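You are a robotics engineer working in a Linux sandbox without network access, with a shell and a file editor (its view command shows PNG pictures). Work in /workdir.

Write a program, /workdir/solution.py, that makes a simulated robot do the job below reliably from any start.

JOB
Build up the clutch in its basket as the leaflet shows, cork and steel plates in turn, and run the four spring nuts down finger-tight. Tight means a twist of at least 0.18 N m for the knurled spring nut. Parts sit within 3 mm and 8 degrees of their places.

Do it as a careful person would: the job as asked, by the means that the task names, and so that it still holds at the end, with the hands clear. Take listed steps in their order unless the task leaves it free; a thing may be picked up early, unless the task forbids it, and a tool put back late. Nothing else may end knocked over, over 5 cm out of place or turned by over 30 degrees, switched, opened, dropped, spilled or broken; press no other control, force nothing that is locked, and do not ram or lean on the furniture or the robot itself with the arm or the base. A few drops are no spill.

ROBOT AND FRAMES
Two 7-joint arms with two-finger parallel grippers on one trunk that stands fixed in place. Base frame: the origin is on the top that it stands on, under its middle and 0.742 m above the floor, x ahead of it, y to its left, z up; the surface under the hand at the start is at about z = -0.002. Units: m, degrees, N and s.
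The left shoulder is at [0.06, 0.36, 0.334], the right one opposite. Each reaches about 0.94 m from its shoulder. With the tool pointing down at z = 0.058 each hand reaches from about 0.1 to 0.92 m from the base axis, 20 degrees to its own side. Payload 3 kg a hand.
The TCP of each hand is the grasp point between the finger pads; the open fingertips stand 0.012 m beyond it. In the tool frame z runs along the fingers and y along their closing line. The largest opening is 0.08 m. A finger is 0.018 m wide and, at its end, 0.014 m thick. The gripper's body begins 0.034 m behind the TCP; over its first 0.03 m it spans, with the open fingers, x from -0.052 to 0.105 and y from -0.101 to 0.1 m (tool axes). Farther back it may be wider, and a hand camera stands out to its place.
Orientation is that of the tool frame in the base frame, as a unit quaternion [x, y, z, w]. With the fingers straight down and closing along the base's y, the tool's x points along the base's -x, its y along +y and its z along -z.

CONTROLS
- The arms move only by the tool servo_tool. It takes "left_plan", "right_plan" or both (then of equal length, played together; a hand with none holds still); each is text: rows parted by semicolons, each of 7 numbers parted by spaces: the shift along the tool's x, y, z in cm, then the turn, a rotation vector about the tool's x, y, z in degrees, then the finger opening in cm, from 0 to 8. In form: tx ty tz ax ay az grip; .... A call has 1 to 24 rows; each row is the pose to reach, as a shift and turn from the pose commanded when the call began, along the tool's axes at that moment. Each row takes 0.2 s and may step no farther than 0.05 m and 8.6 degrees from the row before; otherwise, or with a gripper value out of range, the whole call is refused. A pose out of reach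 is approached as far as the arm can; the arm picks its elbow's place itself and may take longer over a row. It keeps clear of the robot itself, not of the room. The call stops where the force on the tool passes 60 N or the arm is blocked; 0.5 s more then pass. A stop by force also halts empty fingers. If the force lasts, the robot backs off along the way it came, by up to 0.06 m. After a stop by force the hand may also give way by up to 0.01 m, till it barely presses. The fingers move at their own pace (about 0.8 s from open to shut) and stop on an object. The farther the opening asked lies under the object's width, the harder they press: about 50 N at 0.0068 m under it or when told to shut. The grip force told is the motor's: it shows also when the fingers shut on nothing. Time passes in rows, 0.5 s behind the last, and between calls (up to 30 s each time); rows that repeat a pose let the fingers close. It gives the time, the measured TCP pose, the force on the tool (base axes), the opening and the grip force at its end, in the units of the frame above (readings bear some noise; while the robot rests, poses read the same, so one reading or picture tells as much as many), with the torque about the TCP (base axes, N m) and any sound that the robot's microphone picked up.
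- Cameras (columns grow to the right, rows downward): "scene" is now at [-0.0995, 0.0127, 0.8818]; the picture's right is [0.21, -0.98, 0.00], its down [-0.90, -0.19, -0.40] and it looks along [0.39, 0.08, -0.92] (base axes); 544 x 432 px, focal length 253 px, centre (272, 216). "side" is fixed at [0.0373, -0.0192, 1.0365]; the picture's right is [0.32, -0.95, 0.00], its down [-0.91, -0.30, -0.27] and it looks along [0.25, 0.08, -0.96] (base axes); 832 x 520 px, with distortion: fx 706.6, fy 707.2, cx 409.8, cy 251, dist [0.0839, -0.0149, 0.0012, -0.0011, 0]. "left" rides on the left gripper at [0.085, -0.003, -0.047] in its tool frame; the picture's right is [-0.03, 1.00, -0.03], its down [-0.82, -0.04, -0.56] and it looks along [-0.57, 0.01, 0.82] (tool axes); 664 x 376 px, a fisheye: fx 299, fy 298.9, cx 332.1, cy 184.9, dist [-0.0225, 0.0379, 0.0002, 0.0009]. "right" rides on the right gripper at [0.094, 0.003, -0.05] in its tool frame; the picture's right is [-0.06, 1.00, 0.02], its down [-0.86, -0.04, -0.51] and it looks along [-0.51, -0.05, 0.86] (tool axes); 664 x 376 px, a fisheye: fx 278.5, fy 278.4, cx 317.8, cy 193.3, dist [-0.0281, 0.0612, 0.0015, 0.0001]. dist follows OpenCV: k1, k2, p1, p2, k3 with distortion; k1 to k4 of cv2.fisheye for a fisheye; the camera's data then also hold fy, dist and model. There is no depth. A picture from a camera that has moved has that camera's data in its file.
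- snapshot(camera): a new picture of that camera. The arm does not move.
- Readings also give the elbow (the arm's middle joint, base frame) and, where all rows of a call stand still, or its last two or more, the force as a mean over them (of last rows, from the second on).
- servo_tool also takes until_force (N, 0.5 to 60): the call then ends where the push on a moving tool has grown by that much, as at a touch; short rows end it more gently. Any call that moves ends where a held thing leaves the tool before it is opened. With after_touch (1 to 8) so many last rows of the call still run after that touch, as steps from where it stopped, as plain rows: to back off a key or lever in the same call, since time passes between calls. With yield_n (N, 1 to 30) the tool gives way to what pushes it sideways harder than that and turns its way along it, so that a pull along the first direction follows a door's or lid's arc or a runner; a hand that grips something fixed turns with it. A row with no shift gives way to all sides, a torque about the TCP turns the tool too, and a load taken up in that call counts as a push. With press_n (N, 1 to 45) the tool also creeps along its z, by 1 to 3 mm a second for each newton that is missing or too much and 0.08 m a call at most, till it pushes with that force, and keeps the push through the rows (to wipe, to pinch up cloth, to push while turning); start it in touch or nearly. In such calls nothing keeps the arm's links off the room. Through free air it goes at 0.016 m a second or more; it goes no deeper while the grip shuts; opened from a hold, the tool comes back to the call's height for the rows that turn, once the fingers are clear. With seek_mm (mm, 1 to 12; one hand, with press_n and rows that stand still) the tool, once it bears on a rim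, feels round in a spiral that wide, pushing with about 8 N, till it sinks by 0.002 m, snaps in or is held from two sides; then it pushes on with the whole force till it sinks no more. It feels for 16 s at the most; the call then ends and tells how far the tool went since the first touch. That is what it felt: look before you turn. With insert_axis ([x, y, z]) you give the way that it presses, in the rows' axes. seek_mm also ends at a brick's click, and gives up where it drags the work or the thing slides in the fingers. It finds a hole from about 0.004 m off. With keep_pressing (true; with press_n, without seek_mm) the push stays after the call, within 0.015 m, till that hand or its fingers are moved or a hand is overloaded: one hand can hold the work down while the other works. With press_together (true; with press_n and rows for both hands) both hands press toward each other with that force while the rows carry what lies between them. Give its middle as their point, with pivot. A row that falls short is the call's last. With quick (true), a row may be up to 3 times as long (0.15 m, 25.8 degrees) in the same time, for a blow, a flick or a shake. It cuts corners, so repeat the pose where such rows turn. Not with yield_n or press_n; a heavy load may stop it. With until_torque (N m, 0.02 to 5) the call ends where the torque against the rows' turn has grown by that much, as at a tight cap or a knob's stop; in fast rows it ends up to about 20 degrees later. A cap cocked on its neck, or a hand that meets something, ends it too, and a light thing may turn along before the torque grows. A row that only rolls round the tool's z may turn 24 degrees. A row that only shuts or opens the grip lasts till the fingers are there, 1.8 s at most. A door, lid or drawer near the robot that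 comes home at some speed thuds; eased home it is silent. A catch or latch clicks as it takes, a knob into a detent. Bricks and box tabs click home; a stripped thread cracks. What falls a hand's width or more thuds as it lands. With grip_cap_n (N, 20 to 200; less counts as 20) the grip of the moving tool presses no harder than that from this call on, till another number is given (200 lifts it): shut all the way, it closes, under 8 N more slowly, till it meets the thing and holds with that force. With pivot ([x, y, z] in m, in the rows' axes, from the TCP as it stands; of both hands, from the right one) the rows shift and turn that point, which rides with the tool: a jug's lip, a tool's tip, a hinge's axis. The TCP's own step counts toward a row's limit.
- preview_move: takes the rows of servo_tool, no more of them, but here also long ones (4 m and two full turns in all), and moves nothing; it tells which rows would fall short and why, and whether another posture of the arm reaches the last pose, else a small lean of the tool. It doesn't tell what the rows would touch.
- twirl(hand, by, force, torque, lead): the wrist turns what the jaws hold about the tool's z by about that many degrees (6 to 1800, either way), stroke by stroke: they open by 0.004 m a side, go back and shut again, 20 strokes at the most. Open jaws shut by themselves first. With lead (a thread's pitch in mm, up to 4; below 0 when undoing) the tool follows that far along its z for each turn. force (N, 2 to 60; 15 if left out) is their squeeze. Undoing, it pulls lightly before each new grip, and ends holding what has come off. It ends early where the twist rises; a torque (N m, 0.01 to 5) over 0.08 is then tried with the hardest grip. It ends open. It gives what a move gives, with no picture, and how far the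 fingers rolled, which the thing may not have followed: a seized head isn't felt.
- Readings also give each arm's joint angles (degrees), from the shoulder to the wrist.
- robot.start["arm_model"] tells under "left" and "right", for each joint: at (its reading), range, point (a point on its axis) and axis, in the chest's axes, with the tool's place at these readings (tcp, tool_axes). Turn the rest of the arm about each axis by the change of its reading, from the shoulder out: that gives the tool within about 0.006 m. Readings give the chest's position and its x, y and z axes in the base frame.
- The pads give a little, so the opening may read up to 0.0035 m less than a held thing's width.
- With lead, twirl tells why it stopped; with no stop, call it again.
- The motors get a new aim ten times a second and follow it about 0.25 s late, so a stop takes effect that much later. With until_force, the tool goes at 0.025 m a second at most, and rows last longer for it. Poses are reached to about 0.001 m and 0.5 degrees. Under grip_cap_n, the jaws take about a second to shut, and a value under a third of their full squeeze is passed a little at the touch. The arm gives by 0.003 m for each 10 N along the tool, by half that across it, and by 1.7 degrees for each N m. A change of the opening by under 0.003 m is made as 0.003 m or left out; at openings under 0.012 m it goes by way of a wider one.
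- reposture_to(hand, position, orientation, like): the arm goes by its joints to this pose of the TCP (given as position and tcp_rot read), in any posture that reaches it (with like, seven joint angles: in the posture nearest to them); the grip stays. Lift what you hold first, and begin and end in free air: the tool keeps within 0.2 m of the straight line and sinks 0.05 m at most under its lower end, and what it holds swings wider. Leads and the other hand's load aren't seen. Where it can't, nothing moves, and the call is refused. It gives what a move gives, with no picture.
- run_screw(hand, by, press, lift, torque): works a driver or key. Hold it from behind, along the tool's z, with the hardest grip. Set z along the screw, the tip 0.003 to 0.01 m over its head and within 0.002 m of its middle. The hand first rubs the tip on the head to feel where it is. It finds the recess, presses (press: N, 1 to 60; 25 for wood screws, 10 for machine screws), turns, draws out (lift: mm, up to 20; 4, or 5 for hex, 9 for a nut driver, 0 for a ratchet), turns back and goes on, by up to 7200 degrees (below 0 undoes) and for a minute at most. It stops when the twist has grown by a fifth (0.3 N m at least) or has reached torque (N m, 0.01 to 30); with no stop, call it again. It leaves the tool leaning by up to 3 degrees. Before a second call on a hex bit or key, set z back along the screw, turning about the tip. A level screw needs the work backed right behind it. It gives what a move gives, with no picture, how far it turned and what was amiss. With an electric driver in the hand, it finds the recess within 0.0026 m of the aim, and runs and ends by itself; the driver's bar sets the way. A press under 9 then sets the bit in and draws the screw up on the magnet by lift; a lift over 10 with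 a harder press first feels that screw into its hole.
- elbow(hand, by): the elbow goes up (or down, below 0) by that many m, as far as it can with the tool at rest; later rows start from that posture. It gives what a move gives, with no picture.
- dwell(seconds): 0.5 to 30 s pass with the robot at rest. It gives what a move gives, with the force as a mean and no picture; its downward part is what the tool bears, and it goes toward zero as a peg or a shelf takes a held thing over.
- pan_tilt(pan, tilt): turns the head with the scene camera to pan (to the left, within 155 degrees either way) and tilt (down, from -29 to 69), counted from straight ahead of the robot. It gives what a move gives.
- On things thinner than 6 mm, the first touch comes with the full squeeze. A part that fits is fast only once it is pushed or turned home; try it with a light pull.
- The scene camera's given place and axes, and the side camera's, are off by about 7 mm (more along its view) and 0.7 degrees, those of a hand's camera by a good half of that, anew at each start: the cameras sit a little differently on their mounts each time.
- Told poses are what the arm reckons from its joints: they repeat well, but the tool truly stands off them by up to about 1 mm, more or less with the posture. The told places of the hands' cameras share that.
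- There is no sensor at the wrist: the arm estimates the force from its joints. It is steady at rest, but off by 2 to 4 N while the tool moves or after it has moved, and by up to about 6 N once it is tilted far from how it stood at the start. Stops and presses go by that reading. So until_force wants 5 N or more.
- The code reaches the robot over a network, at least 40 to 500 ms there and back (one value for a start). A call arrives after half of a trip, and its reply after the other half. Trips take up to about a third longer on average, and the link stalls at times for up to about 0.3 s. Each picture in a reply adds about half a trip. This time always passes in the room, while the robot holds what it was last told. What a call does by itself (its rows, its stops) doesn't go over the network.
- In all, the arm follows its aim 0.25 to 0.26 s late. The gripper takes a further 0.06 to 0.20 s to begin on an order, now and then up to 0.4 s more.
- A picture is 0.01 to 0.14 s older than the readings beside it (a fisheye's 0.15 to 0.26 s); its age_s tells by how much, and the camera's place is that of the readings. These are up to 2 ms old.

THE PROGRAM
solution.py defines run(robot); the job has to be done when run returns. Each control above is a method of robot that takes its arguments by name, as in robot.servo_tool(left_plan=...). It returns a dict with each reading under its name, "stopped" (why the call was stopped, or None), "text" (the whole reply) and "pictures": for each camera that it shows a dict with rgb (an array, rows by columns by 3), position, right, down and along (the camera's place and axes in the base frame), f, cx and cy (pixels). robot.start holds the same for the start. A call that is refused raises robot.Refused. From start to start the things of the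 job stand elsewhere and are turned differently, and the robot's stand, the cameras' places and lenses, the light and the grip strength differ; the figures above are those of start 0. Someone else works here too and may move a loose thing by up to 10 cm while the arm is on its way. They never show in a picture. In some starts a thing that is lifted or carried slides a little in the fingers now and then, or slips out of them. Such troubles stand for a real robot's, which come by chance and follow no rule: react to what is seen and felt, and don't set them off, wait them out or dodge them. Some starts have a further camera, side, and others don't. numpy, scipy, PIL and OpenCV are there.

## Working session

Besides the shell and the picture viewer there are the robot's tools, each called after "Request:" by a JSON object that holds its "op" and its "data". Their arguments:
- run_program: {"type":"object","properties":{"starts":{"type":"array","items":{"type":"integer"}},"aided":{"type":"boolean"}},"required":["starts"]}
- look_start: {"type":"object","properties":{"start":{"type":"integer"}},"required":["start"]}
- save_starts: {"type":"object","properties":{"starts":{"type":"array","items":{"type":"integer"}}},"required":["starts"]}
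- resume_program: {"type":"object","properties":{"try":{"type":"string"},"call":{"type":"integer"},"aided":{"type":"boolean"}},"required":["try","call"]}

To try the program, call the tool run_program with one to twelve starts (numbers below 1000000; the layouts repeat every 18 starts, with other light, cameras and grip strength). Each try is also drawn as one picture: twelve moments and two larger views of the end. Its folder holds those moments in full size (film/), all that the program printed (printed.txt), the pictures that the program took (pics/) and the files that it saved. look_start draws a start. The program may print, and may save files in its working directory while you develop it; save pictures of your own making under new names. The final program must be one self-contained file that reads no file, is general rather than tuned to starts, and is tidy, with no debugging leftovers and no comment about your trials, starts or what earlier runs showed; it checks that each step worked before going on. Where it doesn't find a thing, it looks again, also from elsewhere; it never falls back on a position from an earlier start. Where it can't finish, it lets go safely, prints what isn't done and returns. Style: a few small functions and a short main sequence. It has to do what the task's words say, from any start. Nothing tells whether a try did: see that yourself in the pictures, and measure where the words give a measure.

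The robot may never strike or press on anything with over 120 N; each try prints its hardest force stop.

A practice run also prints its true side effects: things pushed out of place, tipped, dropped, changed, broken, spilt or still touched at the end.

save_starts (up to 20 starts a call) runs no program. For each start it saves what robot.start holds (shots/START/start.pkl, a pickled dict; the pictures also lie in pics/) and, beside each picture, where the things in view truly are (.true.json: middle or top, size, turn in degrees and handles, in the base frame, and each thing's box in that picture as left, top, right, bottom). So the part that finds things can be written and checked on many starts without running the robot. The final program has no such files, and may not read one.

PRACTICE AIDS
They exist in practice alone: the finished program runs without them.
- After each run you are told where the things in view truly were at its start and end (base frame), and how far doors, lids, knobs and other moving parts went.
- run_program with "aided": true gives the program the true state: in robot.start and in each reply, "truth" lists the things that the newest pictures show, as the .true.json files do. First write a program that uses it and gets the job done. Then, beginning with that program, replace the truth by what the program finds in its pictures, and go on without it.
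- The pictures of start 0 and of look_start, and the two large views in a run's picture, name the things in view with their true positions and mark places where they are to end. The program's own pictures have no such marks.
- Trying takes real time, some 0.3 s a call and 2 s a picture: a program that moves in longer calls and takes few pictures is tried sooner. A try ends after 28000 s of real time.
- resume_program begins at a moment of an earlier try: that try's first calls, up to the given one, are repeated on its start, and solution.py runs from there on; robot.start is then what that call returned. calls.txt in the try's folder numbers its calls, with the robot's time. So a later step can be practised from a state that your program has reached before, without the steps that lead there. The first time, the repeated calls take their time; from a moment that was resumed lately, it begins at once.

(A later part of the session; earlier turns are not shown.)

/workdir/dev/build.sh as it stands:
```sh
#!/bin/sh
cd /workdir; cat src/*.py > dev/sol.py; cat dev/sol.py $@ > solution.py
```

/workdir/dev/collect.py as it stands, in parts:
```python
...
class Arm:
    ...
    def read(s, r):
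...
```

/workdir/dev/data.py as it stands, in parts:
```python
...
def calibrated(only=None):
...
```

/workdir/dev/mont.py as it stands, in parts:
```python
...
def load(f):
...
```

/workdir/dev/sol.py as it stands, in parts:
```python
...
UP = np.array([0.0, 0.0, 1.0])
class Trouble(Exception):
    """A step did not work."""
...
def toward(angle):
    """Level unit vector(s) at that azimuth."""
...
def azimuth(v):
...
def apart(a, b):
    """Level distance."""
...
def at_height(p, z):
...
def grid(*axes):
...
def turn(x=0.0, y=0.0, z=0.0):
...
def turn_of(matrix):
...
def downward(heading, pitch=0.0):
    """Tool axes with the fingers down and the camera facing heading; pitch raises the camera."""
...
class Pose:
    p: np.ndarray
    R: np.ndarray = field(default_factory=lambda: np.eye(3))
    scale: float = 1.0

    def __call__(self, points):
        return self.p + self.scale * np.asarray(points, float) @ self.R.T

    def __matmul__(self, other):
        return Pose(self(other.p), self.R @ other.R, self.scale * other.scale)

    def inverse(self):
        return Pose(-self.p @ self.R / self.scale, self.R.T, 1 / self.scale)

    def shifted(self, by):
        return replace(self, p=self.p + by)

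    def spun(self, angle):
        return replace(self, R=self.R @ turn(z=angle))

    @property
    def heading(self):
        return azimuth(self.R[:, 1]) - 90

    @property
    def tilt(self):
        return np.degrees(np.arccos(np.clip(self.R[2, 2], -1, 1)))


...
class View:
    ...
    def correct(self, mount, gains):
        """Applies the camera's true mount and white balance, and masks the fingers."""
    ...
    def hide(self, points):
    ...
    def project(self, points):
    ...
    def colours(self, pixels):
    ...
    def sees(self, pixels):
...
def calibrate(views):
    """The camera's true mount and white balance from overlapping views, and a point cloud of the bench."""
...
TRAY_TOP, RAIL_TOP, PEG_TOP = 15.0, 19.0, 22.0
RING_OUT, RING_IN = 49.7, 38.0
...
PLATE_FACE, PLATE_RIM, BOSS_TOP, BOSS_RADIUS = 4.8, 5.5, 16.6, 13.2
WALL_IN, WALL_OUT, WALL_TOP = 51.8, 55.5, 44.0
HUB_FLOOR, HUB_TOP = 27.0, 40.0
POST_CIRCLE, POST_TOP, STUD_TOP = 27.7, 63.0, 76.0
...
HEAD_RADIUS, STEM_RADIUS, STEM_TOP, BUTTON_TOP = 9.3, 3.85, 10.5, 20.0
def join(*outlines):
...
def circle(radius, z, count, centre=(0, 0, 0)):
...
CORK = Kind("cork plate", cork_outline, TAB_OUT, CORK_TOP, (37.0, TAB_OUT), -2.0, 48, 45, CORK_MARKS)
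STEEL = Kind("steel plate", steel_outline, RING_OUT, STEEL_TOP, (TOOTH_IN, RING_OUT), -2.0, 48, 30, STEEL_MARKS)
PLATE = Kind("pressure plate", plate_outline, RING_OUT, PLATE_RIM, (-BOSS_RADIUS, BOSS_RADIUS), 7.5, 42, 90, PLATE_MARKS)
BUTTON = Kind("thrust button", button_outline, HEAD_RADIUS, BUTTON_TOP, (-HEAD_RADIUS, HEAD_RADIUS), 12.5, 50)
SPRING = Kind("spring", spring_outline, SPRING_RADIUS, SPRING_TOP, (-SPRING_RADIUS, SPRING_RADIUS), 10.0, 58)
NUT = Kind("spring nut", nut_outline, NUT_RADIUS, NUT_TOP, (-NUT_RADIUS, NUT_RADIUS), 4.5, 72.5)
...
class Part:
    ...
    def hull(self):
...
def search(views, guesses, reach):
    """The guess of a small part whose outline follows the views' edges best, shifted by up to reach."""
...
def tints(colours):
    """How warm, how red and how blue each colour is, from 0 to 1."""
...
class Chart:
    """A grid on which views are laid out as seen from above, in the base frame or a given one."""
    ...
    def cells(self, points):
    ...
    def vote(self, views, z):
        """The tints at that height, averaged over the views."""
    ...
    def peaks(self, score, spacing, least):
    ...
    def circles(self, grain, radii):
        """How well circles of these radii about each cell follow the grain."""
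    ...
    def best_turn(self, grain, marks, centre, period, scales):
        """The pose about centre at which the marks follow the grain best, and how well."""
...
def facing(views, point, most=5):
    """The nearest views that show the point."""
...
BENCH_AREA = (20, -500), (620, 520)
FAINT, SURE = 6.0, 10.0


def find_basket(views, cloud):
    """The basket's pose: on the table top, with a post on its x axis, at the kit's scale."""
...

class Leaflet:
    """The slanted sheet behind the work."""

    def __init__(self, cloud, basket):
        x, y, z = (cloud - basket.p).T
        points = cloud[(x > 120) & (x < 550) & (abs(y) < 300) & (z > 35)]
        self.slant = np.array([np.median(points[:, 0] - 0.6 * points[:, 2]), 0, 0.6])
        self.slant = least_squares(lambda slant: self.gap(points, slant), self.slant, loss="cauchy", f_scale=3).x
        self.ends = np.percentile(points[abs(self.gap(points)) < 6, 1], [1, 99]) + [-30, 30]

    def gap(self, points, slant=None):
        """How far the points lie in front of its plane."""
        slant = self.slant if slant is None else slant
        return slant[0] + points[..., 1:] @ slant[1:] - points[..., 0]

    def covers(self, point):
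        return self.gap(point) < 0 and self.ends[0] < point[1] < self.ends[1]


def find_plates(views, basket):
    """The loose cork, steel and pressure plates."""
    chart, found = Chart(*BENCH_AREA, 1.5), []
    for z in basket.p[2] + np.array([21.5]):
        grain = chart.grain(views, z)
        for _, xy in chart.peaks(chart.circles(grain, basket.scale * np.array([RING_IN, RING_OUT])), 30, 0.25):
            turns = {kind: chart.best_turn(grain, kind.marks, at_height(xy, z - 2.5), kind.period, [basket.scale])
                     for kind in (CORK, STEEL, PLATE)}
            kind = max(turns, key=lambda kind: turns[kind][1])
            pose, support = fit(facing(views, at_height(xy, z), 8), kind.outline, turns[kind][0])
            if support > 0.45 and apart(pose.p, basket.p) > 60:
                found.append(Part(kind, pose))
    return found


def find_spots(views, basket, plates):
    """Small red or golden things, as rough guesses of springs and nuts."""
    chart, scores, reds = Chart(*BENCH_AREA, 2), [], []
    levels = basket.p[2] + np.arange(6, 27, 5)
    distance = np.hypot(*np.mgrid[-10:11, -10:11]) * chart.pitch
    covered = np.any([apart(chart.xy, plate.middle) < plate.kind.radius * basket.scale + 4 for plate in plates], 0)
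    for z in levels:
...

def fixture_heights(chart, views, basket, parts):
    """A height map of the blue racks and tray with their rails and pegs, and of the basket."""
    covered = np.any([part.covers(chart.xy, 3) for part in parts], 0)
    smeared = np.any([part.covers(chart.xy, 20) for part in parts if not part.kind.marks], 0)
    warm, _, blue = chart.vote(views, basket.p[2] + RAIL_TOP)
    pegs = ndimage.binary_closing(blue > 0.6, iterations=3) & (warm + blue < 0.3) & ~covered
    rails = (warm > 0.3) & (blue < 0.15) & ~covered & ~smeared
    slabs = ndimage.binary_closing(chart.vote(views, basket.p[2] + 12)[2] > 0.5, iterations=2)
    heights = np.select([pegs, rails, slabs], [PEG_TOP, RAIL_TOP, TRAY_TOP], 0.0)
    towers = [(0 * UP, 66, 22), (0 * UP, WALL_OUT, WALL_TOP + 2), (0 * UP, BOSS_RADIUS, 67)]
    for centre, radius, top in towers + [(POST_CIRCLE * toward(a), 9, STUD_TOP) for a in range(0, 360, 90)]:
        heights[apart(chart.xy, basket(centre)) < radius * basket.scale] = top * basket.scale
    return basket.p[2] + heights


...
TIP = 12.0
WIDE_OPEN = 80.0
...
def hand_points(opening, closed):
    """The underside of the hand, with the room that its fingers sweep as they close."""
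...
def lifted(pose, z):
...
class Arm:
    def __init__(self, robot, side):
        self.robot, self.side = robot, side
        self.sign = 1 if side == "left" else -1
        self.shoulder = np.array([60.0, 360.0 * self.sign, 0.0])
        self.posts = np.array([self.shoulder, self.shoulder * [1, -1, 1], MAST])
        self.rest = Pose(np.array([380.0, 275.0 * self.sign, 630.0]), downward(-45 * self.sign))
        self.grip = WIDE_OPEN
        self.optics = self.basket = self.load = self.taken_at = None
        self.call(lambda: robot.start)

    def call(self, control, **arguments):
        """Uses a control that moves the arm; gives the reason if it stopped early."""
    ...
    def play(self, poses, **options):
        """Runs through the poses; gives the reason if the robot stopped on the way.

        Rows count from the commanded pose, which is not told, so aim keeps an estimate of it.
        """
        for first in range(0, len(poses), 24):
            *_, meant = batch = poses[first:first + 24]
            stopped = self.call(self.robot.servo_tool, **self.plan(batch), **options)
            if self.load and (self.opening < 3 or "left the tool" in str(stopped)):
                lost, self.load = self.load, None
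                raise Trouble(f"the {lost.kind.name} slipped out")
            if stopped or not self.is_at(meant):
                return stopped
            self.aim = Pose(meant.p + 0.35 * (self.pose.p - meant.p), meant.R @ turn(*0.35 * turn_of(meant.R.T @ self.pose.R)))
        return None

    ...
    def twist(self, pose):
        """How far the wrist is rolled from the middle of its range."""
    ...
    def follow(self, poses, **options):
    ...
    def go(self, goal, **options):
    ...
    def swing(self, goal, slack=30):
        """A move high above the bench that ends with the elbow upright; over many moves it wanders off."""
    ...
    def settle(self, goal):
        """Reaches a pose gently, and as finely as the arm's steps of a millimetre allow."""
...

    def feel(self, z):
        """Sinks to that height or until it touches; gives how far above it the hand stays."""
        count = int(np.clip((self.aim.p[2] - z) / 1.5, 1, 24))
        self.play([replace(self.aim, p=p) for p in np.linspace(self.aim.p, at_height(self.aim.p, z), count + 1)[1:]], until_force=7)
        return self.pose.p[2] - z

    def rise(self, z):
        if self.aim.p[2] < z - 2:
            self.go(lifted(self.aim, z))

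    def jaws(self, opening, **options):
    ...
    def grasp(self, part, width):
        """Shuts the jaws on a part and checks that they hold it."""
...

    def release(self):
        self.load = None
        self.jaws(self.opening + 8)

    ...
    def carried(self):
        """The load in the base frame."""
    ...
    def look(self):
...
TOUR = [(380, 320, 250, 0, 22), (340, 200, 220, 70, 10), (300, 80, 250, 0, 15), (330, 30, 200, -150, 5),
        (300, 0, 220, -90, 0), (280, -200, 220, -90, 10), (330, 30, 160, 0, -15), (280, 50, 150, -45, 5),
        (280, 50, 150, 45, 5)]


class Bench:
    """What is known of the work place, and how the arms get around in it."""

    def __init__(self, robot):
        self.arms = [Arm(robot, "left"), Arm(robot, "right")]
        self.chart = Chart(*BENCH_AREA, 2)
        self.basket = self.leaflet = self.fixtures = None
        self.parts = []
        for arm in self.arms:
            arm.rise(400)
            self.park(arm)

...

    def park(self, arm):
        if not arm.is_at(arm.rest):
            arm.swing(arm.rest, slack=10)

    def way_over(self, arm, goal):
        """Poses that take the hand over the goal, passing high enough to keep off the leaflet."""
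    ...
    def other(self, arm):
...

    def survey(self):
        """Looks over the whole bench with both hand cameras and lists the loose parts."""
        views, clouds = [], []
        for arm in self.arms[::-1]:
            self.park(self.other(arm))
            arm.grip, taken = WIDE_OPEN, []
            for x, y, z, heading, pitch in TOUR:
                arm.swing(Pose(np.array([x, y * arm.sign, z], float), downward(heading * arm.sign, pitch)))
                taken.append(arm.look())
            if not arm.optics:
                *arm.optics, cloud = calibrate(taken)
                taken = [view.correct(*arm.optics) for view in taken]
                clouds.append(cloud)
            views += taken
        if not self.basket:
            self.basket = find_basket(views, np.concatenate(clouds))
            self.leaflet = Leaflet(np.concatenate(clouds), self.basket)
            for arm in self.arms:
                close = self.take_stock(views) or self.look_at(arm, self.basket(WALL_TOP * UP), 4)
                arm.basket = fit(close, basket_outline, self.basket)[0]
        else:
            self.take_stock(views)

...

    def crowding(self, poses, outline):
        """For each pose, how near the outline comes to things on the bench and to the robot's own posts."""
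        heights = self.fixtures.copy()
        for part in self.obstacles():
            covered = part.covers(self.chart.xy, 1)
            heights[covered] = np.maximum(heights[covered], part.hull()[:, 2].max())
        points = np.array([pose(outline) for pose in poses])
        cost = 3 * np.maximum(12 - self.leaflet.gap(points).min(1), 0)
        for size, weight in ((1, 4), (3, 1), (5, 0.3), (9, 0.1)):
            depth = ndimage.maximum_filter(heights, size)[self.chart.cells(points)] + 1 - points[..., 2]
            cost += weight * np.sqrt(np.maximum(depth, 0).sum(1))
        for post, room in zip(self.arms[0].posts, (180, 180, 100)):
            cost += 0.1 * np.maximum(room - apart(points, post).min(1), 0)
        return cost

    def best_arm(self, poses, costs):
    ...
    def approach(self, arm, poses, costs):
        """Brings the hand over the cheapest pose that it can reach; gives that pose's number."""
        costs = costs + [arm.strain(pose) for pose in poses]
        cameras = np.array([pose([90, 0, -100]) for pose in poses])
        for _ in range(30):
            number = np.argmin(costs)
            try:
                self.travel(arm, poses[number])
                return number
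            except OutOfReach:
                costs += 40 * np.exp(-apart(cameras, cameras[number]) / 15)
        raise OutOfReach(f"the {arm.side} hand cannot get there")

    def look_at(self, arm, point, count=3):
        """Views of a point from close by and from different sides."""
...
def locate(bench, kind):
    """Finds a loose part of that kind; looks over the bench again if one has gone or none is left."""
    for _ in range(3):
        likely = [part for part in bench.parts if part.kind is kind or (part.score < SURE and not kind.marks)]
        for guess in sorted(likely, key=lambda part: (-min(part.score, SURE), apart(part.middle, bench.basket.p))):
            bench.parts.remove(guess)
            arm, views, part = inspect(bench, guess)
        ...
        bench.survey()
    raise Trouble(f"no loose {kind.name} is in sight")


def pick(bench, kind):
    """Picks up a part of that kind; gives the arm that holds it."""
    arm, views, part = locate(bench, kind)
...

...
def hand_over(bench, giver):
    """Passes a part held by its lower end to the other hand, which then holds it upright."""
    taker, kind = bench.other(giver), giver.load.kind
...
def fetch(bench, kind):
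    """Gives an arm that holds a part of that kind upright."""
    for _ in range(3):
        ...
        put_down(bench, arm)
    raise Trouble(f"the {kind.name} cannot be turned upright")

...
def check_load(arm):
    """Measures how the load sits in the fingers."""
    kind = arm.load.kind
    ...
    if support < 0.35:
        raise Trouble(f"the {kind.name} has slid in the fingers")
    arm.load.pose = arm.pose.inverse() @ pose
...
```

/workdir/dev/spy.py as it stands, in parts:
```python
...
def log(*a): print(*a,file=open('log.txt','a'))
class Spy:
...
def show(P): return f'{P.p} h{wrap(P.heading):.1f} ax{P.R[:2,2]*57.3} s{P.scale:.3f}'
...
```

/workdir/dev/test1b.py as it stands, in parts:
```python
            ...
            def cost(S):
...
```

```bash
cd /workdir && python3 - <<'E'
p='src/45_find.py'; s=open(p).read()
a=s.index('class Leaflet'); b=s.index('def fixture_heights')
s=s[:a]+'''class Leaflet:
    """The slanted sheet behind the work. Beyond a lane at either end, other sheets may stand in line with it."""

    def __init__(self, cloud, basket):
        x, y, z = (cloud - basket.p).T
        points = cloud[(x > 120) & (x < 550) & (abs(y) < 300) & (z > 35)]
        slant = np.array([np.median(points[:, 0] - 0.6 * points[:, 2]), 0, 0.6])
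        self.slant = least_squares(lambda slant: self.before(points, slant), slant, loss="cauchy", f_scale=3).x
        self.ends = np.percentile(self.along(points[abs(self.before(points, self.slant)) < 6]), [1, 99]) + [-30, 30]

    @staticmethod
    def before(points, slant):
        return slant[0] + points[..., 1:] @ slant[1:] - points[..., 0]

    def along(self, points):
        return points[..., 1] + self.slant[1] * points[..., 0]

    def gap(self, points):
        """How far the points keep off it."""
        beside = abs(self.along(points) - self.ends.mean()) - np.ptp(self.ends) / 2
        return np.maximum(self.before(points, self.slant), np.minimum(beside, LANE - beside))


def warmth(views, ring):
    """The share of a ring's face that has the colour of cork."""
    face = ring.pose(circle((RING_IN + RING_OUT) / 2, ring.kind.height, 48)[0])[None]
    samples = [tints(view.colours(view.project(face)))[0][view.sees(view.project(face))] for view in views]
    return np.concatenate([[0.5], *samples]).mean()


def measure_plate(views, plate, lean):
    """A plate fitted to the views; its score is nil if it has the wrong colour."""
    pose, support = fit(views, plate.kind.outline, plate.pose, lean=lean)
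    plate = Part(plate.kind, pose, 14 * support)
    return replace(plate, score=plate.score * ((warmth(views, plate) > 0.5) == (plate.kind is CORK)))


def find_plates(views, basket):
    """The loose cork, steel and pressure plates that lie about level."""
    chart, found = Chart(*BENCH_AREA, 1.5), []
    for z in basket.p[2] + np.array([RAIL_TOP, TRAY_TOP, TRAY_TOP / 2, 0]) + 2.5:
        grain = chart.grain(views, z)
        for _, xy in chart.peaks(chart.circles(grain, basket.scale * np.array([RING_IN, RING_OUT])), 30, 0.25):
            if apart(xy, basket.p) > 60 and all(apart(xy, plate.middle) > 30 for plate in found):
                turns = {kind: chart.best_turn(grain, kind.marks, at_height(xy, z - 2.5), kind.period, [basket.scale])
                         for kind in (CORK, STEEL, PLATE)}
                kind = max(turns, key=lambda kind: turns[kind][1])
                plate = measure_plate(facing(views, at_height(xy, z), 8), Part(kind, turns[kind][0]), lean=0.5)
                found += [plate] * bool(plate.score > FAINT)
    return found


def find_stray(views, guess, basket):
    """The best match for a plate that was let go at about that place and lies there at any slant."""
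    kind, rounds, found = guess.kind, [], []
    for slant in grid(*[range(-32, 33, 8)] * 2):
        chart = Chart((-125, -125), (125, 125), 2, Pose(at_height(guess.middle, basket.p[2]) + 36 * UP, turn(*slant)))
        for z in range(-36, 45, 4) if np.hypot(*slant) < 35 else ():
            scores = chart.circles(chart.grain(views, z), basket.scale * np.array([RING_IN, RING_OUT]))
            rounds += [(chart, at_height(xy, z), score) for score, xy in chart.peaks(scores, 10, 0)[:3]]
    while rounds and len(found) < 10:
        chart, centre, _ = max(rounds, key=by_score)
        rounds = [other for other in rounds if np.linalg.norm(other[0].frame(other[1]) - chart.frame(centre)) > 6]
        pose, _ = chart.best_turn(chart.grain(views, centre[2]), kind.marks, centre - kind.height * UP, kind.period, [basket.scale])
        found.append(measure_plate(views, Part(kind, pose), lean=6))
    inside = [apart(plate.middle, basket.p) < 25 and plate.pose.p[2] < basket(HUB_TOP * UP)[2] - 1 and plate.pose.tilt < 8 for plate in found]
    return max((replace(plate, score=plate.score * (not sunk)) for plate, sunk in zip(found, inside)), key=lambda plate: plate.score)


def find_spots(views, chart, levels, scale, plates=()):
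    """Small red or golden things, as rough guesses of springs and nuts."""
    scores, reds = [], []
    distance = np.hypot(*np.mgrid[-10:11, -10:11]) * chart.pitch
    covered = np.any([apart(chart.xy, plate.middle) < plate.kind.radius * scale + 4 for plate in plates], 0)
    for z in levels:
        warm, red, _ = chart.vote(views, z)
        warm = ndimage.white_tophat(np.maximum(warm, covered), size=(19, 1))
        warm = ndimage.convolve(warm, (distance < 7) / (distance < 7).sum())
        scores.append(warm - 0.5 * ndimage.maximum_filter(warm, footprint=abs(distance - 18.5) < 1.5))
        reds.append(ndimage.uniform_filter(red, 5))
    spots = []
    for _, xy in chart.peaks(np.max(scores, 0), 12, 0.35):
        layer = np.argmax([score[chart.cells(xy)] for score in scores])
        kind = SPRING if reds[layer][chart.cells(xy)] > 0.4 else NUT
        spots.append(Part(kind, Pose(at_height(xy, levels[layer] - kind.height / 2), scale=scale)))
    return spots


def identify(views, spot):
    """What small part is at a spot and how it lies."""
    lying = [turn(z=angle) @ turn(y=90) for angle in range(0, 360, 12)]
    guesses = [Part(kind, Pose(spot.middle - axes[:, 2] * spot.pose.scale * kind.height / 2, axes, spot.pose.scale))
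               for kind in ([SPRING] if spot.kind is SPRING else [NUT, BUTTON])
               for axes in [np.eye(3), *lying] + [turn(x=180)] * (kind is BUTTON)]
    part = search(views, guesses, (10, 10, 10))
    return replace(part, pose=fit(views, part.kind.outline, part.pose, (2, 2, 2), reaches=(3, 2, 2))[0])


'''+s[b:]
s=s.replace('''FAINT, SURE = 6.0, 10.0
''','''LANE = 220.0
FAINT, SURE = 6.0, 10.0
''')
s=s.replace('''(0 * UP, BOSS_RADIUS, 67)]''','''(0 * UP, BOSS_RADIUS, 57)]''').replace('''toward(a), 9, STUD_TOP)''','''toward(a), 6, STUD_TOP)''')
open(p,'w').write(s)

p='src/50_arm.py'; s=open(p).read()
s=s.replace('''self.load = self.taken_at = None''','''self.load = self.taken_at = self.let_go = None''')
s=s.replace('''                lost, self.load = self.load, None
                raise Trouble(f"the {lost.kind.name} slipped out")''','''                self.let_go, self.load = self.carried, None
                raise Trouble(f"the {self.let_go.kind.name} slipped out")''')
a=s.index('    def feel('); b=s.index('    def rise(')
s=s[:a]+'''    def feel(self, goal):
        """Creeps to a pose nearby or until it touches; gives how far short of it the hand stays."""
        count = int(np.clip(np.linalg.norm(goal.p - self.aim.p) / 1.5, 1, 24))
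        self.play([replace(self.aim, p=p) for p in np.linspace(self.aim.p, goal.p, count + 1)[1:]], until_force=7)
        return np.linalg.norm(goal.p - self.pose.p)

    def unwind(self):
        """Rolls the wrist back to the middle of its range."""
        self.play([self.aim.spun(angle) for angle in np.linspace(0, self.sign * (self.joints[6] + 45), 24)])

'''+s[b:]
s=s.replace('''    def release(self):
        self.load = None
''','''    def release(self):
        self.let_go, self.load = self.carried, None
''')
open(p,'w').write(s)

p='src/60_bench.py'; s=open(p).read()
a=s.index('    def survey('); b=s.index('    def crowding(')
s=s[:a]+'''    def tour(self, arm, stops):
        self.park(self.other(arm))
        arm.grip, views = WIDE_OPEN, []
        for x, y, z, heading, pitch in stops:
            arm.swing(Pose(np.array([x, y * arm.sign, z], float), downward(heading * arm.sign, pitch)))
            views.append(arm.look())
        return views

    def explore(self, stops):
        """Calibrates both hand cameras and finds the basket, the leaflet and the loose parts."""
        views, clouds = [], []
        for arm in self.arms:
            arm.optics = None
            taken = self.tour(arm, stops)
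            *arm.optics, cloud = calibrate(taken)
            views += [view.correct(*arm.optics) for view in taken]
            clouds.append(cloud)
        self.basket = find_basket(views, np.concatenate(clouds))
        self.leaflet = Leaflet(np.concatenate(clouds), self.basket)
        self.take_stock(views)
        self.berths = [part.pose for part in self.parts if part.kind.marks]
        for arm in self.arms[::-1]:
            arm.basket = fit(self.look_at(arm, self.basket(WALL_TOP * UP), 4), basket_outline, self.basket)[0]

    def survey(self, stops=TOUR):
        """Looks over the whole bench again."""
        views = self.look_at(self.working, self.basket(WALL_TOP * UP), 4)
        self.take_stock(views + self.tour(self.working, stops) + self.tour(self.other(self.working), stops))

    def take_stock(self, views):
        """Lists the loose parts, also those that have fallen on the basket."""
        basket, self.parts = self.basket, find_plates(views, self.basket)
        for guess in (arm.let_go for arm in self.arms if arm.let_go and arm.let_go.kind.marks):
            stray = find_stray(facing(views, at_height(guess.middle, basket.p[2])), guess, basket)
            if stray.score > FAINT:
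                self.parts = [replace(stray, score=SURE)] + [part for part in self.parts if apart(part.middle, stray.middle) > 8]
        plates = list(self.parts)
        if any(part.kind is PLATE for part in self.seated):
            for view, part in itertools.product(views, self.seated[6:]):
                view.hide(part.hull())
            top = Chart(basket.p - 70, basket.p + 70, 2), basket.p[2] + basket.scale * np.arange(50, 86, 5)
            self.parts += [identify(facing(views, spot.middle), spot) for spot in find_spots(facing(views, basket.p, 8), *top, basket.scale)]
        for view in views:
            view.hide(basket(join(circle(37, STUD_TOP, 16), circle(57, WALL_TOP, 16), circle(60, 15, 16))[0]))
        spots = find_spots(views, self.chart, basket.p[2] + np.arange(6, 27, 5), basket.scale, plates)
        self.parts += [identify(facing(views, spot.middle), spot) for spot in spots if self.leaflet.gap(spot.middle) > 0]
        self.fixtures = fixture_heights(self.chart, views, basket, self.obstacles())

    def obstacles(self):
        return [part for part in self.parts + self.seated if part.score > FAINT]

'''+s[b:]
s=s.replace('''        self.parts = []
''','''        self.parts, self.seated, self.berths, self.shunned = [], [], [], []
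''')
s=s.replace('''    def park(self, arm):''','''    @property
    def working(self):
        """The arm that is not parked."""
        return min(self.arms, key=lambda arm: arm.pose.p[2])

    def park(self, arm):''')
s=s.replace('''        cameras = np.array([pose([90, 0, -100]) for pose in poses])
''','''        for failed in self.shunned:
            costs += [15 * (apart(pose.p, failed.p) < 12) * (pose.R[:, 1] @ failed.R[:, 1]) ** 8 for pose in poses]
        cameras = np.array([pose([90, 0, -100]) for pose in poses])
''')
s=s.replace('''        (280, 50, 150, 45, 5)]
''','''        (280, 50, 150, 45, 5)]
WIDE_TOUR = [(420, 380, 300, 30, 15), (440, 300, 300, -10, 25), (400, 260, 300, 100, 15), (330, 100, 300, 150, 10),
             (300, 40, 240, -165, 15), (330, 0, 300, -130, 10), (380, -150, 300, -70, 15), (420, -60, 260, -20, 10),
             (400, 100, 200, 0, 10)]
''')
open(p,'w').write(s)
E
cat > src/70_handle.py <<'E'
# ---------------------------------------------------------------- picking up

MEETING_PLACE = np.array([380.0, 0.0, 300.0])
SHARED_AT = {BUTTON: 9.8, SPRING: 10.0, NUT: 5.0}
LEANS = 0, -15, 15, -25, 30, 42


def plate_grips(part):
    """Tool poses that take a part, each with the width between the jaws and a cost."""
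    kind, pose = part.kind, part.pose
    for angle, side in itertools.product(np.arange(0, 360, kind.period) + 45 * (kind is PLATE), (-90, 90)):
        tips = pose(np.mean(kind.span) * toward(angle) + kind.level * UP)
        yield Pose(tips + TIP * pose.R[:, 2], pose.R @ downward(angle + side)), np.ptp(kind.span), 0.0


def standing_grips(part, leans=LEANS):
    """What is upside down is taken by its lower end only, so that the other hand can take it over."""
    kind, upright = part.kind, part.pose.tilt < 45
    tips = part.pose((kind.level if upright else SHARED_AT[kind] - 1) * UP)
    width = 2 * STEM_RADIUS if kind is BUTTON and not upright else np.ptp(kind.span)
    for heading, lean in itertools.product(range(0, 360, 10), leans):
        yield Pose(tips + (TIP + abs(lean) / 20) * UP, downward(heading, lean)), width, 5 * bool(lean) + abs(lean) / 5


def lying_grips(part):
    """The lower end is best; any other grip serves only to move the part into the open."""
    kind, over = part.kind, part.middle + (TIP - 5) * UP
    width = 2 * STEM_RADIUS if kind is BUTTON else np.ptp(kind.span)
    for axis, side in itertools.product(np.outer((1, -1) if kind is SPRING else 1, part.pose.R[:, 2]), (0, 180)):
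        lower_end = (SHARED_AT[kind] - 10 - kind.height / 2) * axis
        yield Pose(over + lower_end, downward(azimuth(axis) + side)), width, side / 15
        yield Pose(over + 5 * axis * (kind is BUTTON), downward(azimuth(axis) + side)), np.ptp(kind.span), 12.0
        yield Pose(over, downward(azimuth(axis) + side + 90)), kind.height, 14.0


def grips(part):
    return plate_grips(part) if part.kind.marks else lying_grips(part) if abs(part.pose.tilt - 90) < 45 else standing_grips(part)


def priced(bench, choices):
    """Grips as arrays of poses, costs with the room that each one needs, and widths."""
    poses, widths, costs = map(np.array, zip(*choices))
    widths = widths * bench.basket.scale
    for width in set(widths):
        costs[widths == width] += bench.crowding(poses[widths == width], hand_points(width + 8, width + 2))
    return poses, costs, widths


def inspect(bench, guess):
    """Looks closely at a listed part with the arm that is to take it; gives the arm and the part."""
    arm = bench.best_arm(*priced(bench, grips(guess))[:2])
    views = bench.look_at(arm, guess.middle)
    return arm, measure_plate(views, guess, lean=min(guess.pose.tilt, 3)) if guess.kind.marks else identify(views, guess)


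def locate(bench, kind):
    """Finds a loose part of that kind; looks over the bench again if one has gone or none is left."""
    for stops in (TOUR, WIDE_TOUR, None):
        likely = [part for part in bench.parts if part.kind is kind or not (part.score > SURE or part.kind.marks or kind.marks)]
        for guess in sorted(likely, key=lambda part: (part.score < SURE, part.score < FAINT, apart(part.middle, bench.basket.p))):
            bench.parts.remove(guess)
            arm, part = inspect(bench, guess)
            if part.score > FAINT and part.kind is kind:
                return arm, part
            if part.score > FAINT:
                bench.parts.append(replace(part, score=2 * SURE))
            elif guess.score > SURE or kind.marks:
                break
        if stops:
            bench.survey(stops)
    raise Trouble(f"no loose {kind.name} is in sight")


def take_hold(bench, arm, part, choices):
    """Shuts the jaws on a part with the best of the grips."""
    poses, costs, widths = priced(bench, choices)
    number = bench.approach(arm, poses, costs)
    goal, arm.grip = poses[number], widths[number] + 8
    back = part.pose.R[:, 2] if part.kind.marks else UP
    bench.shunned.append(goal)
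    arm.go(goal.shifted(30 * back), until_force=12)
    if fit([arm.look()], part.kind.outline, part.pose, (1, 1, 0.2), spin=0, reaches=(3, 2))[1] < 0.35:
        raise Trouble(f"the {part.kind.name} has moved")
    arm.settle(goal.shifted(14 * back))
    if arm.feel(arm.aim.shifted(-14 * back)) > 3.5:
        raise Trouble(f"something is in the way beside the {part.kind.name}")
    arm.grasp(part, widths[number])
    bench.shunned.pop()


def pick(bench, kind):
    """Picks up a part of that kind; gives the arm that holds it."""
    arm, part = locate(bench, kind)
    take_hold(bench, arm, part, grips(part))
    arm.follow([arm.aim.shifted(z * UP) for z in (1, 3, 6, 10, 15, 20, 25)], until_force=15)
    arm.rise(bench.clear_height + max(0, arm.pose.p[2] - arm.carried.hull()[:, 2].min() - 25))
    return arm


def put_down(bench, arm):
    """Puts a plate back on a free place of the racks, and a small part on a free patch of the bench."""
    outline = hand_points(arm.opening + 8, arm.opening)
    if arm.load.kind.marks:
        patch = arm.load.pose(circle(RING_OUT - 5, 3, 48)[0])
        poses = [berth.spun(angle) @ arm.load.pose.inverse() for berth in bench.berths for angle in range(0, 360, 15)
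                 if all(apart(berth.p, part.middle) > RING_OUT + part.kind.radius for part in bench.obstacles())]
    else:
        level = Pose(np.zeros(3), arm.taken_at.R)
        part = Part(arm.load.kind, level @ arm.load.pose)
        foot = at_height(part.middle, part.hull()[:, 2].min())
        patch = level.inverse()(np.concatenate([circle(radius, 3, 24, foot)[0] for radius in range(0, 30, 7)]))
        poses = [Pose(at_height(choice, bench.basket.p[2] - foot[2]), turn(z=choice[2]) @ level.R)
                 for choice in grid(range(170, 480, 15), range(-200, 201, 15), range(0, 360, 90))]
    goal = poses[bench.approach(arm, poses, bench.crowding(poses, np.concatenate([outline, patch])))]
    arm.settle(goal.shifted(14 * UP))
    arm.feel(arm.aim.shifted(-16 * UP))
    arm.release()
    bench.parts.append(arm.let_go)
    arm.rise(bench.clear_height)


def check_load(arm):
    """Measures how the load sits in the fingers."""
    kind = arm.load.kind
    freedom = dict(shift=(3, 3, 1), lean=3, spin=5) if kind.marks else dict(shift=(2, 2, 0.1), spin=0)
    pose, support = fit([arm.look()], kind.outline, arm.carried.pose, **freedom)
    if support < 0.35:
        raise Trouble(f"the {kind.name} has slid in the fingers")
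    arm.load.pose = arm.pose.inverse() @ pose


def hand_over(bench, giver):
    """Passes a part held by its lower end to the other hand, which then holds it upright."""
    taker, kind = bench.other(giver), giver.load.kind
    pitch = giver.load.pose.tilt / 2 - 90
    offer, accept = (Pose(MEETING_PLACE, downward(-90 * arm.sign, pitch)) for arm in (giver, taker))
    waiting = {arm: pose.shifted([0, 90 * arm.sign, 0]) for arm, pose in ((giver, offer), (taker, accept))}
    width = np.ptp(kind.span) * giver.load.pose.scale
    taker.grip = width + 12
    giver.swing(replace(giver.aim, p=waiting[giver].p))
    for arm in (giver, taker):
        arm.go(waiting[arm])
    giver.go(offer)
    check_load(giver)
    accept = replace(accept, p=giver.carried.pose(max(SHARED_AT[kind] + 1, kind.level) * UP) - TIP * accept.R[:, 2])
    taker.go(accept.shifted(-25 * accept.R[:, 2]))
    try:
        taker.settle(accept)
        taker.grasp(giver.carried, width)
        taker.taken_at = Pose(MEETING_PLACE, downward(0))
        giver.release()
    finally:
        taker.go(accept.shifted(-25 * accept.R[:, 2]), until_force=12)
        for arm in (giver, taker):
            arm.go(waiting[arm])
        for arm in (giver, taker):
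            arm.go(Pose(waiting[arm].p + [0, 60 * arm.sign, 0], downward(-90 * arm.sign)))
    return taker


def fetch(bench, kind):
    """Gives an arm that holds a part of that kind upright."""
    for _ in range(3):
        arm = pick(bench, kind)
        if arm.carried.pose.tilt < 45:
            return arm
        held = arm.load.pose
        if held.tilt < 8 or (held.R[0, 2] < -0.9 and held(SHARED_AT[kind] * UP)[0] < -8):
            return hand_over(bench, arm)
        put_down(bench, arm)
    raise Trouble(f"the {kind.name} cannot be turned upright")


def empty_hands(bench):
    for arm in bench.arms:
        if not arm.load and arm.opening < 3:
            arm.jaws(30)
        arm.rise(bench.clear_height)
    for arm in bench.arms:
        if arm.load:
            put_down(bench, arm)


E
cat > src/80_build.py <<'E'
# ---------------------------------------------------------------- building up

BUTTON_SEAT, SPRING_SEAT, NUT_START, NUT_SEAT = 46.0, 44.5, 69.0, 64.0
TWIST = 0.3
ATTEMPTS = 7


def insert(bench, arm, seat):
    """Lowers the load onto its seat in the basket."""
    kind, seat = arm.load.kind, arm.basket @ seat
    caught, hover = (arm.basket(z * UP)[2] for z in (kind.caught, STUD_TOP + 5))
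    seats = [seat.spun(angle) for angle in np.arange(0, 360, kind.period)]
    poses = [lifted(spun, caught) @ arm.load.pose.inverse() for spun in seats]
    seat = seats[bench.approach(arm, poses, bench.crowding(poses, hand_points(arm.opening + 8, arm.opening + 8)))]
    for _ in range(3):
        check_load(arm)
        arm.settle(lifted(seat, hover) @ arm.load.pose.inverse())
        arm.feel(arm.aim.shifted((seat.p[2] - 1 - hover) * UP))
        if arm.carried.pose.p[2] > caught:
            arm.play([arm.aim] * 3, press_n=8, seek_mm=3, insert_axis=(-arm.aim.R[2]).tolist())
        if arm.carried.pose.p[2] < caught:
            return
        arm.rise(bench.clear_height)
    raise Trouble(f"the {kind.name} does not go in")


def place(bench, goal):
    arm = fetch(bench, goal.kind)
    insert(bench, arm, goal.pose)
    arm.release()
    arm.rise(bench.clear_height)


def seen_at(bench, goal):
    """Looks at a seat in the basket; gives the part that is on it, if any."""
    kind, seat = goal.kind, bench.working.basket @ goal.pose
    views = bench.look_at(bench.working, at_height(seat.p, bench.basket(WALL_TOP * UP)[2]))
    if kind in (CORK, STEEL):
        part = Part(kind, seat)
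        good = (warmth(views, part) > 0.45) == (kind is CORK) and find_stray(views, part, bench.working.basket).score < 7.7
        return part if good else None
    guess = search(views, [Part(kind, seat)], (0, 0, 8)).pose if kind is NUT else seat
    pose, support = fit(views, kind.outline, guess, (2, 2, 2), lean=2 * (kind is PLATE), spin=3, reaches=(3, 2, 2))
    good = support > 0.41 and apart(pose.p, seat.p) < 2.5 and pose.p[2] < seat.p[2] + 2.5 and pose.tilt < 3
    return Part(kind, pose) if good else None


def tighten(bench, goal):
    """Runs a nut down until the wrist feels the twist."""
    arm, nut = bench.working, seen_at(bench, goal)
    if not nut:
        raise Trouble("the nut is not on its stud")
    take_hold(bench, arm, nut, standing_grips(nut, leans=[0]))
    arm.load = None
    for _ in range(4):
        stopped = arm.call(arm.robot.twirl, hand=arm.side, by=1800, lead=1.0, force=45, torque=TWIST)
        if stopped:
            break
    arm.grip = arm.opening
    arm.rise(bench.clear_height)
    arm.unwind()
    if "torque asked" not in str(stopped) or not seen_at(bench, Part(NUT, Pose(at_height(goal.pose.p, NUT_SEAT)))):
        raise Trouble("the nut does not come tight")


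def install(bench, goal):
    """Brings a part onto its seat. After any trouble it looks at how things stand and goes on from there."""
    for attempt in range(ATTEMPTS):
        try:
            empty_hands(bench)
            if not (attempt and seen_at(bench, goal)):
                if attempt:
                    bench.survey()
                place(bench, goal)
                if not seen_at(bench, goal):
                    raise Trouble(f"the {goal.kind.name} is not on its seat")
            if goal.kind is NUT:
                tighten(bench, goal)
            bench.seated.append(Part(goal.kind, bench.basket @ goal.pose))
            for arm in bench.arms:
                arm.let_go = None
            return
        except Trouble as trouble:
            reason = trouble
    raise reason


def leaflet_order():
    """The parts on their seats, in the basket's frame."""
    stack = CORK, STEEL, CORK, STEEL, CORK, PLATE
    levels = itertools.accumulate((kind.height for kind in stack), initial=HUB_FLOOR)
    goals = [Part(kind, Pose(z * UP, turn(z=15 * (kind is STEEL)))) for kind, z in zip(stack, levels)]
    goals.append(Part(BUTTON, Pose(BUTTON_SEAT * UP)))
    for kind, z in (SPRING, SPRING_SEAT), (NUT, NUT_START):
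        goals += [Part(kind, Pose(POST_CIRCLE * toward(angle) + z * UP)) for angle in (0, 180, 90, 270)]
    return goals


def run(robot):
    bench, goals = Bench(robot), leaflet_order()
    try:
        bench.explore(TOUR)
        for goal in goals:
            install(bench, goal)
    except Trouble as trouble:
        print(f"Stopped: {trouble}. Not done: {', '.join(goal.kind.name for goal in goals[len(bench.seated):])}.")
        empty_hands(bench)
    for arm in bench.arms:
        bench.park(arm)
E
cat > dev/test8.py <<'E'

DROP=float(open('/workdir/dev/drop.txt').read()) if False else DROPRATE
def tr(robot,p,r=25):
    return [(t['name'].split()[-1],np.array(t['centre'])*1000,t['tilt']) for t in robot.truth or [] if np.linalg.norm(np.array(t['centre'])*1000-p)<r]
def P_(part): return f'{part.kind.name.split()[0][:5] if part.kind is not NUT else "nut"} {np.round(part.middle).astype(int)} t{part.pose.tilt:.0f} s{part.score:.1f}'
def dump(tag,robot,part): pickle.dump((part.kind.name,part.pose.p,part.pose.R,part.pose.scale),open('%s%03d.pkl'%(tag,robot.pics),'wb'))
_fit=fit
def fit(views,outline,pose,*a,**k):
    P,s=_fit(views,outline,pose,*a,**k)
    if len(views)<5 and k.get('lean')!=6: log('   fit',outline.__name__,len(views),P.p-pose.p,turn_of(P.R@pose.R.T),'%.2f'%s)
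    return P,s
_check=check_load
def check_load(arm):
    try: _check(arm)
    finally:
        c=arm.carried; log('   HELD',c.kind.name,'pic',arm.robot.pics,show(arm.load.pose),[(n,(p-c.middle)@arm.pose.R,t) for n,p,t in tr(arm.robot,c.middle,15)]); dump('h',arm.robot,c)
_stray=find_stray
def find_stray(views,guess,basket):
    s=_stray(views,guess,basket); log('   STRAY',P_(s),'from',guess.middle); return s
_inspect=inspect
def inspect(b,guess):
    arm,part=_inspect(b,guess); log('   LOOK pic',arm.robot.pics,P_(guess),'->',P_(part),[(n,p-part.middle,t) for n,p,t in tr(arm.robot,part.middle)]); dump('i',arm.robot,guess); return arm,part
_stock=Bench.take_stock
def take_stock(b,views):
    _stock(b,views); r=b.arms[0].robot; log('   STOCK pic',r.pics,len(views),'; '.join(P_(p) for p in b.parts))
Bench.take_stock=take_stock
_explore=Bench.explore
def explore(b,stops):
    _explore(b,stops); log('basket',show(b.basket),*[show(a.basket) for a in b.arms])
    pickle.dump(dict(B=(b.basket.p,b.basket.R,b.basket.scale),**{a.side:(a.basket.p,a.basket.R,a.basket.scale) for a in b.arms}),open('state.pkl','wb'))
Bench.explore=explore
_seen=seen_at
def seen_at(b,goal):
    s=_seen(b,goal); r=b.arms[0].robot; m=Part(goal.kind,b.basket@goal.pose).middle
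    log('   SEAT',len(b.seated),'pic',r.pics,bool(s),[(n,p-m,t) for n,p,t in tr(r,m,2.4 if goal.kind in (CORK,STEEL) else 7)]); return s
_hold=take_hold
def take_hold(b,arm,part,choices):
    _hold(b,arm,part,choices); log('   GRIP',P_(part),'w%.1f'%arm.opening,show(arm.load.pose))
_install=install
def install(b,goal):
    log('=====',len(b.seated),goal.kind.name); b.arms[0].robot.drops=int(rng.random()<DROP)+int(rng.random()<DROP/3); _install(b,goal)
def _init(s,*a):
    Exception.__init__(s,*a)
    if 'barred' not in a[0]: log('TROUBLE',*a); troubles.append(a[0][4:30])
Trouble.__init__=_init
troubles=[]
_insert=insert
def insert(b,arm,seat):
    r=arm.robot
    if r.drops:
        r.drops-=1; seat_=arm.basket@seat; poses=[seat_.spun(a)@arm.load.pose.inverse() for a in np.arange(0,360,arm.load.kind.period)]
        way=b.way_over(arm,min(poses,key=arm.strain)); b.park(b.other(arm)); arm.rise(way[-1].p[2])
        k=max(3,int(len(way)*rng.random()**.5)); way=way[:k]
        if way[:-3]: arm.follow(way[:-3])
        arm.let_go,load,arm.load=arm.carried,arm.load,None; arm.grip=arm.opening+10; arm.play(way[-3:]); arm.load=load; arm.let_go=arm.carried; arm.load=None
        raise Trouble('the TEST drop')
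    _insert(b,arm,seat); log('   IN',show(arm.basket.inverse()@arm.carried.pose))
_run=run
def run(robot):
    global rng
    rng=np.random.default_rng(int(abs(robot.start['left_position'][0])*1e4)+int(robot.start['pictures']['left']['f']*100))
    robot=Spy(robot)
    try: _run(robot)
    except Exception: log(traceback.format_exc()); print('CRASHED')
    log('END'); print(len(troubles),'troubles')
E
sed -i "s/^DROP=.*/DROP=0.6/" dev/test8.py; sh dev/build.sh dev/spy.py dev/test8.py; python3 -c "import solution"; python3 -m pyflakes dev/sol.py 2>/dev/null | head
cd dev; cat > t18.py <<'E'
from data import *
import sol,time
for n,S,cloud in calibrated():
    views=S['left']+S['right']; B=sol.find_basket(views,cloud); t=time.time()
    L=sol.Leaflet(cloud,B)
    print(n,[(p.kind.name[:2],int(p.pose.p[2]-B.p[2]),'%.1f'%p.pose.tilt,'%.1f'%p.score,'%.2f'%sol.warmth(sol.facing(views,p.middle,8),p)) for p in sol.find_plates(views,B)].__repr__().replace("'",""),np.ptp(L.ends).round(),'%.1f'%(time.time()-t))
E
python3 t18.py
```

```text
0 [(st, 19, 0.5, 11.8, 0.03), (st, 18, 0.3, 11.1, 0.03), (co, 19, 0.2, 11.6, 0.97), (co, 19, 0.4, 11.0, 0.94), (pr, 18, 0.6, 10.4, 0.00), (co, 19, 0.3, 10.8, 0.81)] 421.0 3.7
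2 [(st, 18, 0.7, 11.7, 0.00), (co, 18, 0.1, 10.7, 0.99), (st, 18, 0.9, 10.5, 0.00), (co, 19, 0.2, 11.2, 1.00), (co, 18, 0.3, 10.7, 0.90), (pr, 17, 0.6, 10.7, 0.00)] 442.0 4.0
4 [(co, 19, 0.3, 11.4, 0.99), (st, 18, 0.6, 11.1, 0.04), (co, 19, 0.1, 9.9, 0.70), (co, 19, 0.3, 11.0, 1.00), (st, 18, 0.5, 10.2, 0.06), (pr, 18, 0.5, 10.4, 0.00)] 436.0 3.8
19 [(co, 18, 0.4, 10.7, 1.00), (st, 18, 0.8, 10.5, 0.00), (co, 18, 0.4, 11.1, 1.00), (st, 17, 0.7, 10.3, 0.01), (co, 18, 0.2, 10.2, 0.98), (pr, 17, 0.6, 11.2, 0.00)] 387.0 3.8
21 [(st, 18, 0.8, 9.6, 0.00), (co, 19, 0.7, 10.4, 0.74), (st, 18, 0.5, 8.3, 0.01), (co, 18, 0.5, 9.9, 0.86), (pr, 16, 0.4, 10.0, 0.00)] 429.0 3.9
23 [(co, 19, 0.0, 10.7, 0.90), (st, 19, 0.5, 11.5, 0.01), (co, 19, 0.2, 11.0, 0.96), (st, 18, 0.7, 11.1, 0.05), (co, 19, 0.1, 10.7, 0.73), (pr, 17, 0.8, 10.5, 0.00)] 407.0 3.8
24 [(st, 18, 0.5, 11.4, 0.00), (co, 19, 0.2, 11.3, 1.00), (co, 19, 0.1, 11.5, 1.00), (co, 19, 0.2, 11.4, 1.00), (st, 18, 0.5, 10.2, 0.02), (pr, 17, 0.7, 11.1, 0.00)] 454.0 3.7
26 [(st, 18, 0.6, 10.1, 0.02), (co, 19, 0.1, 10.4, 1.00), (co, 18, 0.3, 11.2, 1.00), (co, 18, 0.1, 10.6, 1.00), (st, 19, 0.7, 9.2, 0.03), (pr, 17, 0.6, 9.4, 0.00)] 381.0 3.7
28 [(st, 19, 0.5, 11.1, 0.04), (st, 18, 0.7, 10.6, 0.08), (co, 19, 0.2, 10.6, 0.96), (co, 19, 0.2, 9.9, 0.92), (co, 19, 0.3, 9.0, 0.63), (pr, 18, 0.5, 9.9, 0.00)] 404.0 3.8
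29 [(st, 18, 0.6, 10.5, 0.01), (st, 19, 0.4, 9.6, 0.06), (co, 19, 0.2, 10.9, 0.90), (co, 19, 0.5, 10.2, 0.92), (co, 18, 0.2, 9.2, 0.71), (pr, 18, 0.4, 10.0, 0.00)] 430.0 3.8
30 [(st, 19, 0.6, 10.2, 0.02), (co, 19, 0.1, 11.5, 1.00), (co, 19, 0.1, 10.8, 0.98), (co, 19, 0.2, 10.8, 1.00), (st, 19, 0.4, 10.3, 0.11), (pr, 17, 0.7, 11.2, 0.00)] 409.0 3.9
32 [(st, 19, 0.7, 10.4, 0.09), (st, 18, 0.6, 10.1, 0.06), (co, 18, 0.5, 11.5, 1.00), (co, 19, 0.3, 11.3, 0.99), (co, 18, 0.5, 10.8, 1.00), (pr, 17, 0.5, 10.0, 0.00)] 401.0 3.8
33 [(st, 18, 0.6, 10.8, 0.00), (st, 19, 0.5, 9.9, 0.00), (co, 19, 0.5, 10.3, 0.98), (pr, 17, 0.5, 10.1, 0.00), (co, 19, 0.3, 9.7, 0.91), (co, 19, 0.3, 9.9, 0.80)] 402.0 4.0
35 [(st, 19, 0.4, 11.3, 0.02), (co, 19, 0.4, 10.9, 1.00), (st, 19, 0.5, 11.3, 0.09), (co, 19, 0.4, 10.8, 1.00), (co, 19, 0.4, 10.9, 0.99), (pr, 18, 0.6, 10.5, 0.00)] 420.0 3.7
37 [(st, 19, 0.7, 8.5, 0.00), (st, 18, 0.8, 7.9, 0.02), (co, 18, 0.4, 10.5, 0.98), (pr, 16, 0.2, 9.7, 0.00), (co, 17, 0.4, 9.0, 0.81), (co, 18, 0.6, 8.7, 0.92)] 387.0 3.9
```

```bash
cd /workdir
python3 - <<'E'
p='src/45_find.py'; s=open(p).read()
s=s.replace("Part(kind, turns[kind][0]), lean=0.5)","Part(kind, turns[kind][0]), lean=0)")
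s=s.replace("(warmth(views, plate) > 0.5)","(warmth(views, plate) > 0.35)")
open(p,'w').write(s)
p='src/70_handle.py'; s=open(p).read()
s=s.replace('''        if not arm.load and arm.opening < 3:
            arm.jaws(30)
''','')
open(p,'w').write(s)
E
sh dev/build.sh dev/spy.py dev/test8.py; cd dev; sed -i 's/in calibrated():/in calibrated([21]):/' t18.py; python3 t18.py
```

```text
21 [(st, 18, 0.0, 9.3, 0.00), (co, 19, 0.0, 10.1, 0.75), (st, 18, 0.0, 8.1, 0.01), (co, 18, 0.0, 9.7, 0.86), (co, 18, 0.0, 9.1, 0.39), (pr, 16, 0.0, 9.9, 0.00)] 429.0 3.7
```

```bash
cd /workdir && python3 - <<'E'
p='src/45_find.py'; s=open(p).read()
a=s.index('def measure_plate'); b=s.index('def find_plates')
s=s[:a]+'''def measure_plate(views, plate, lean):
    pose, support = fit(views, plate.kind.outline, plate.pose, lean=lean)
    return Part(plate.kind, pose, 14 * support)


'''+s[b:]
a=s.index('    inside = [apart'); b=s.index('def find_spots')
s=s[:a]+'''    for plate in sorted(found, key=lambda plate: -plate.score):
        sunk = apart(plate.middle, basket.p) < 25 and plate.pose.p[2] < basket(HUB_TOP * UP)[2] - 1 and plate.pose.tilt < 8
        if not sunk and (warmth(views, plate) > 0.35) == (kind is CORK):
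            return plate
    return replace(guess, score=0)


'''+s[b:]
open(p,'w').write(s)
E
sh dev/build.sh dev/spy.py dev/test8.py; python3 -c "import solution"
```

```text
(no output)
```

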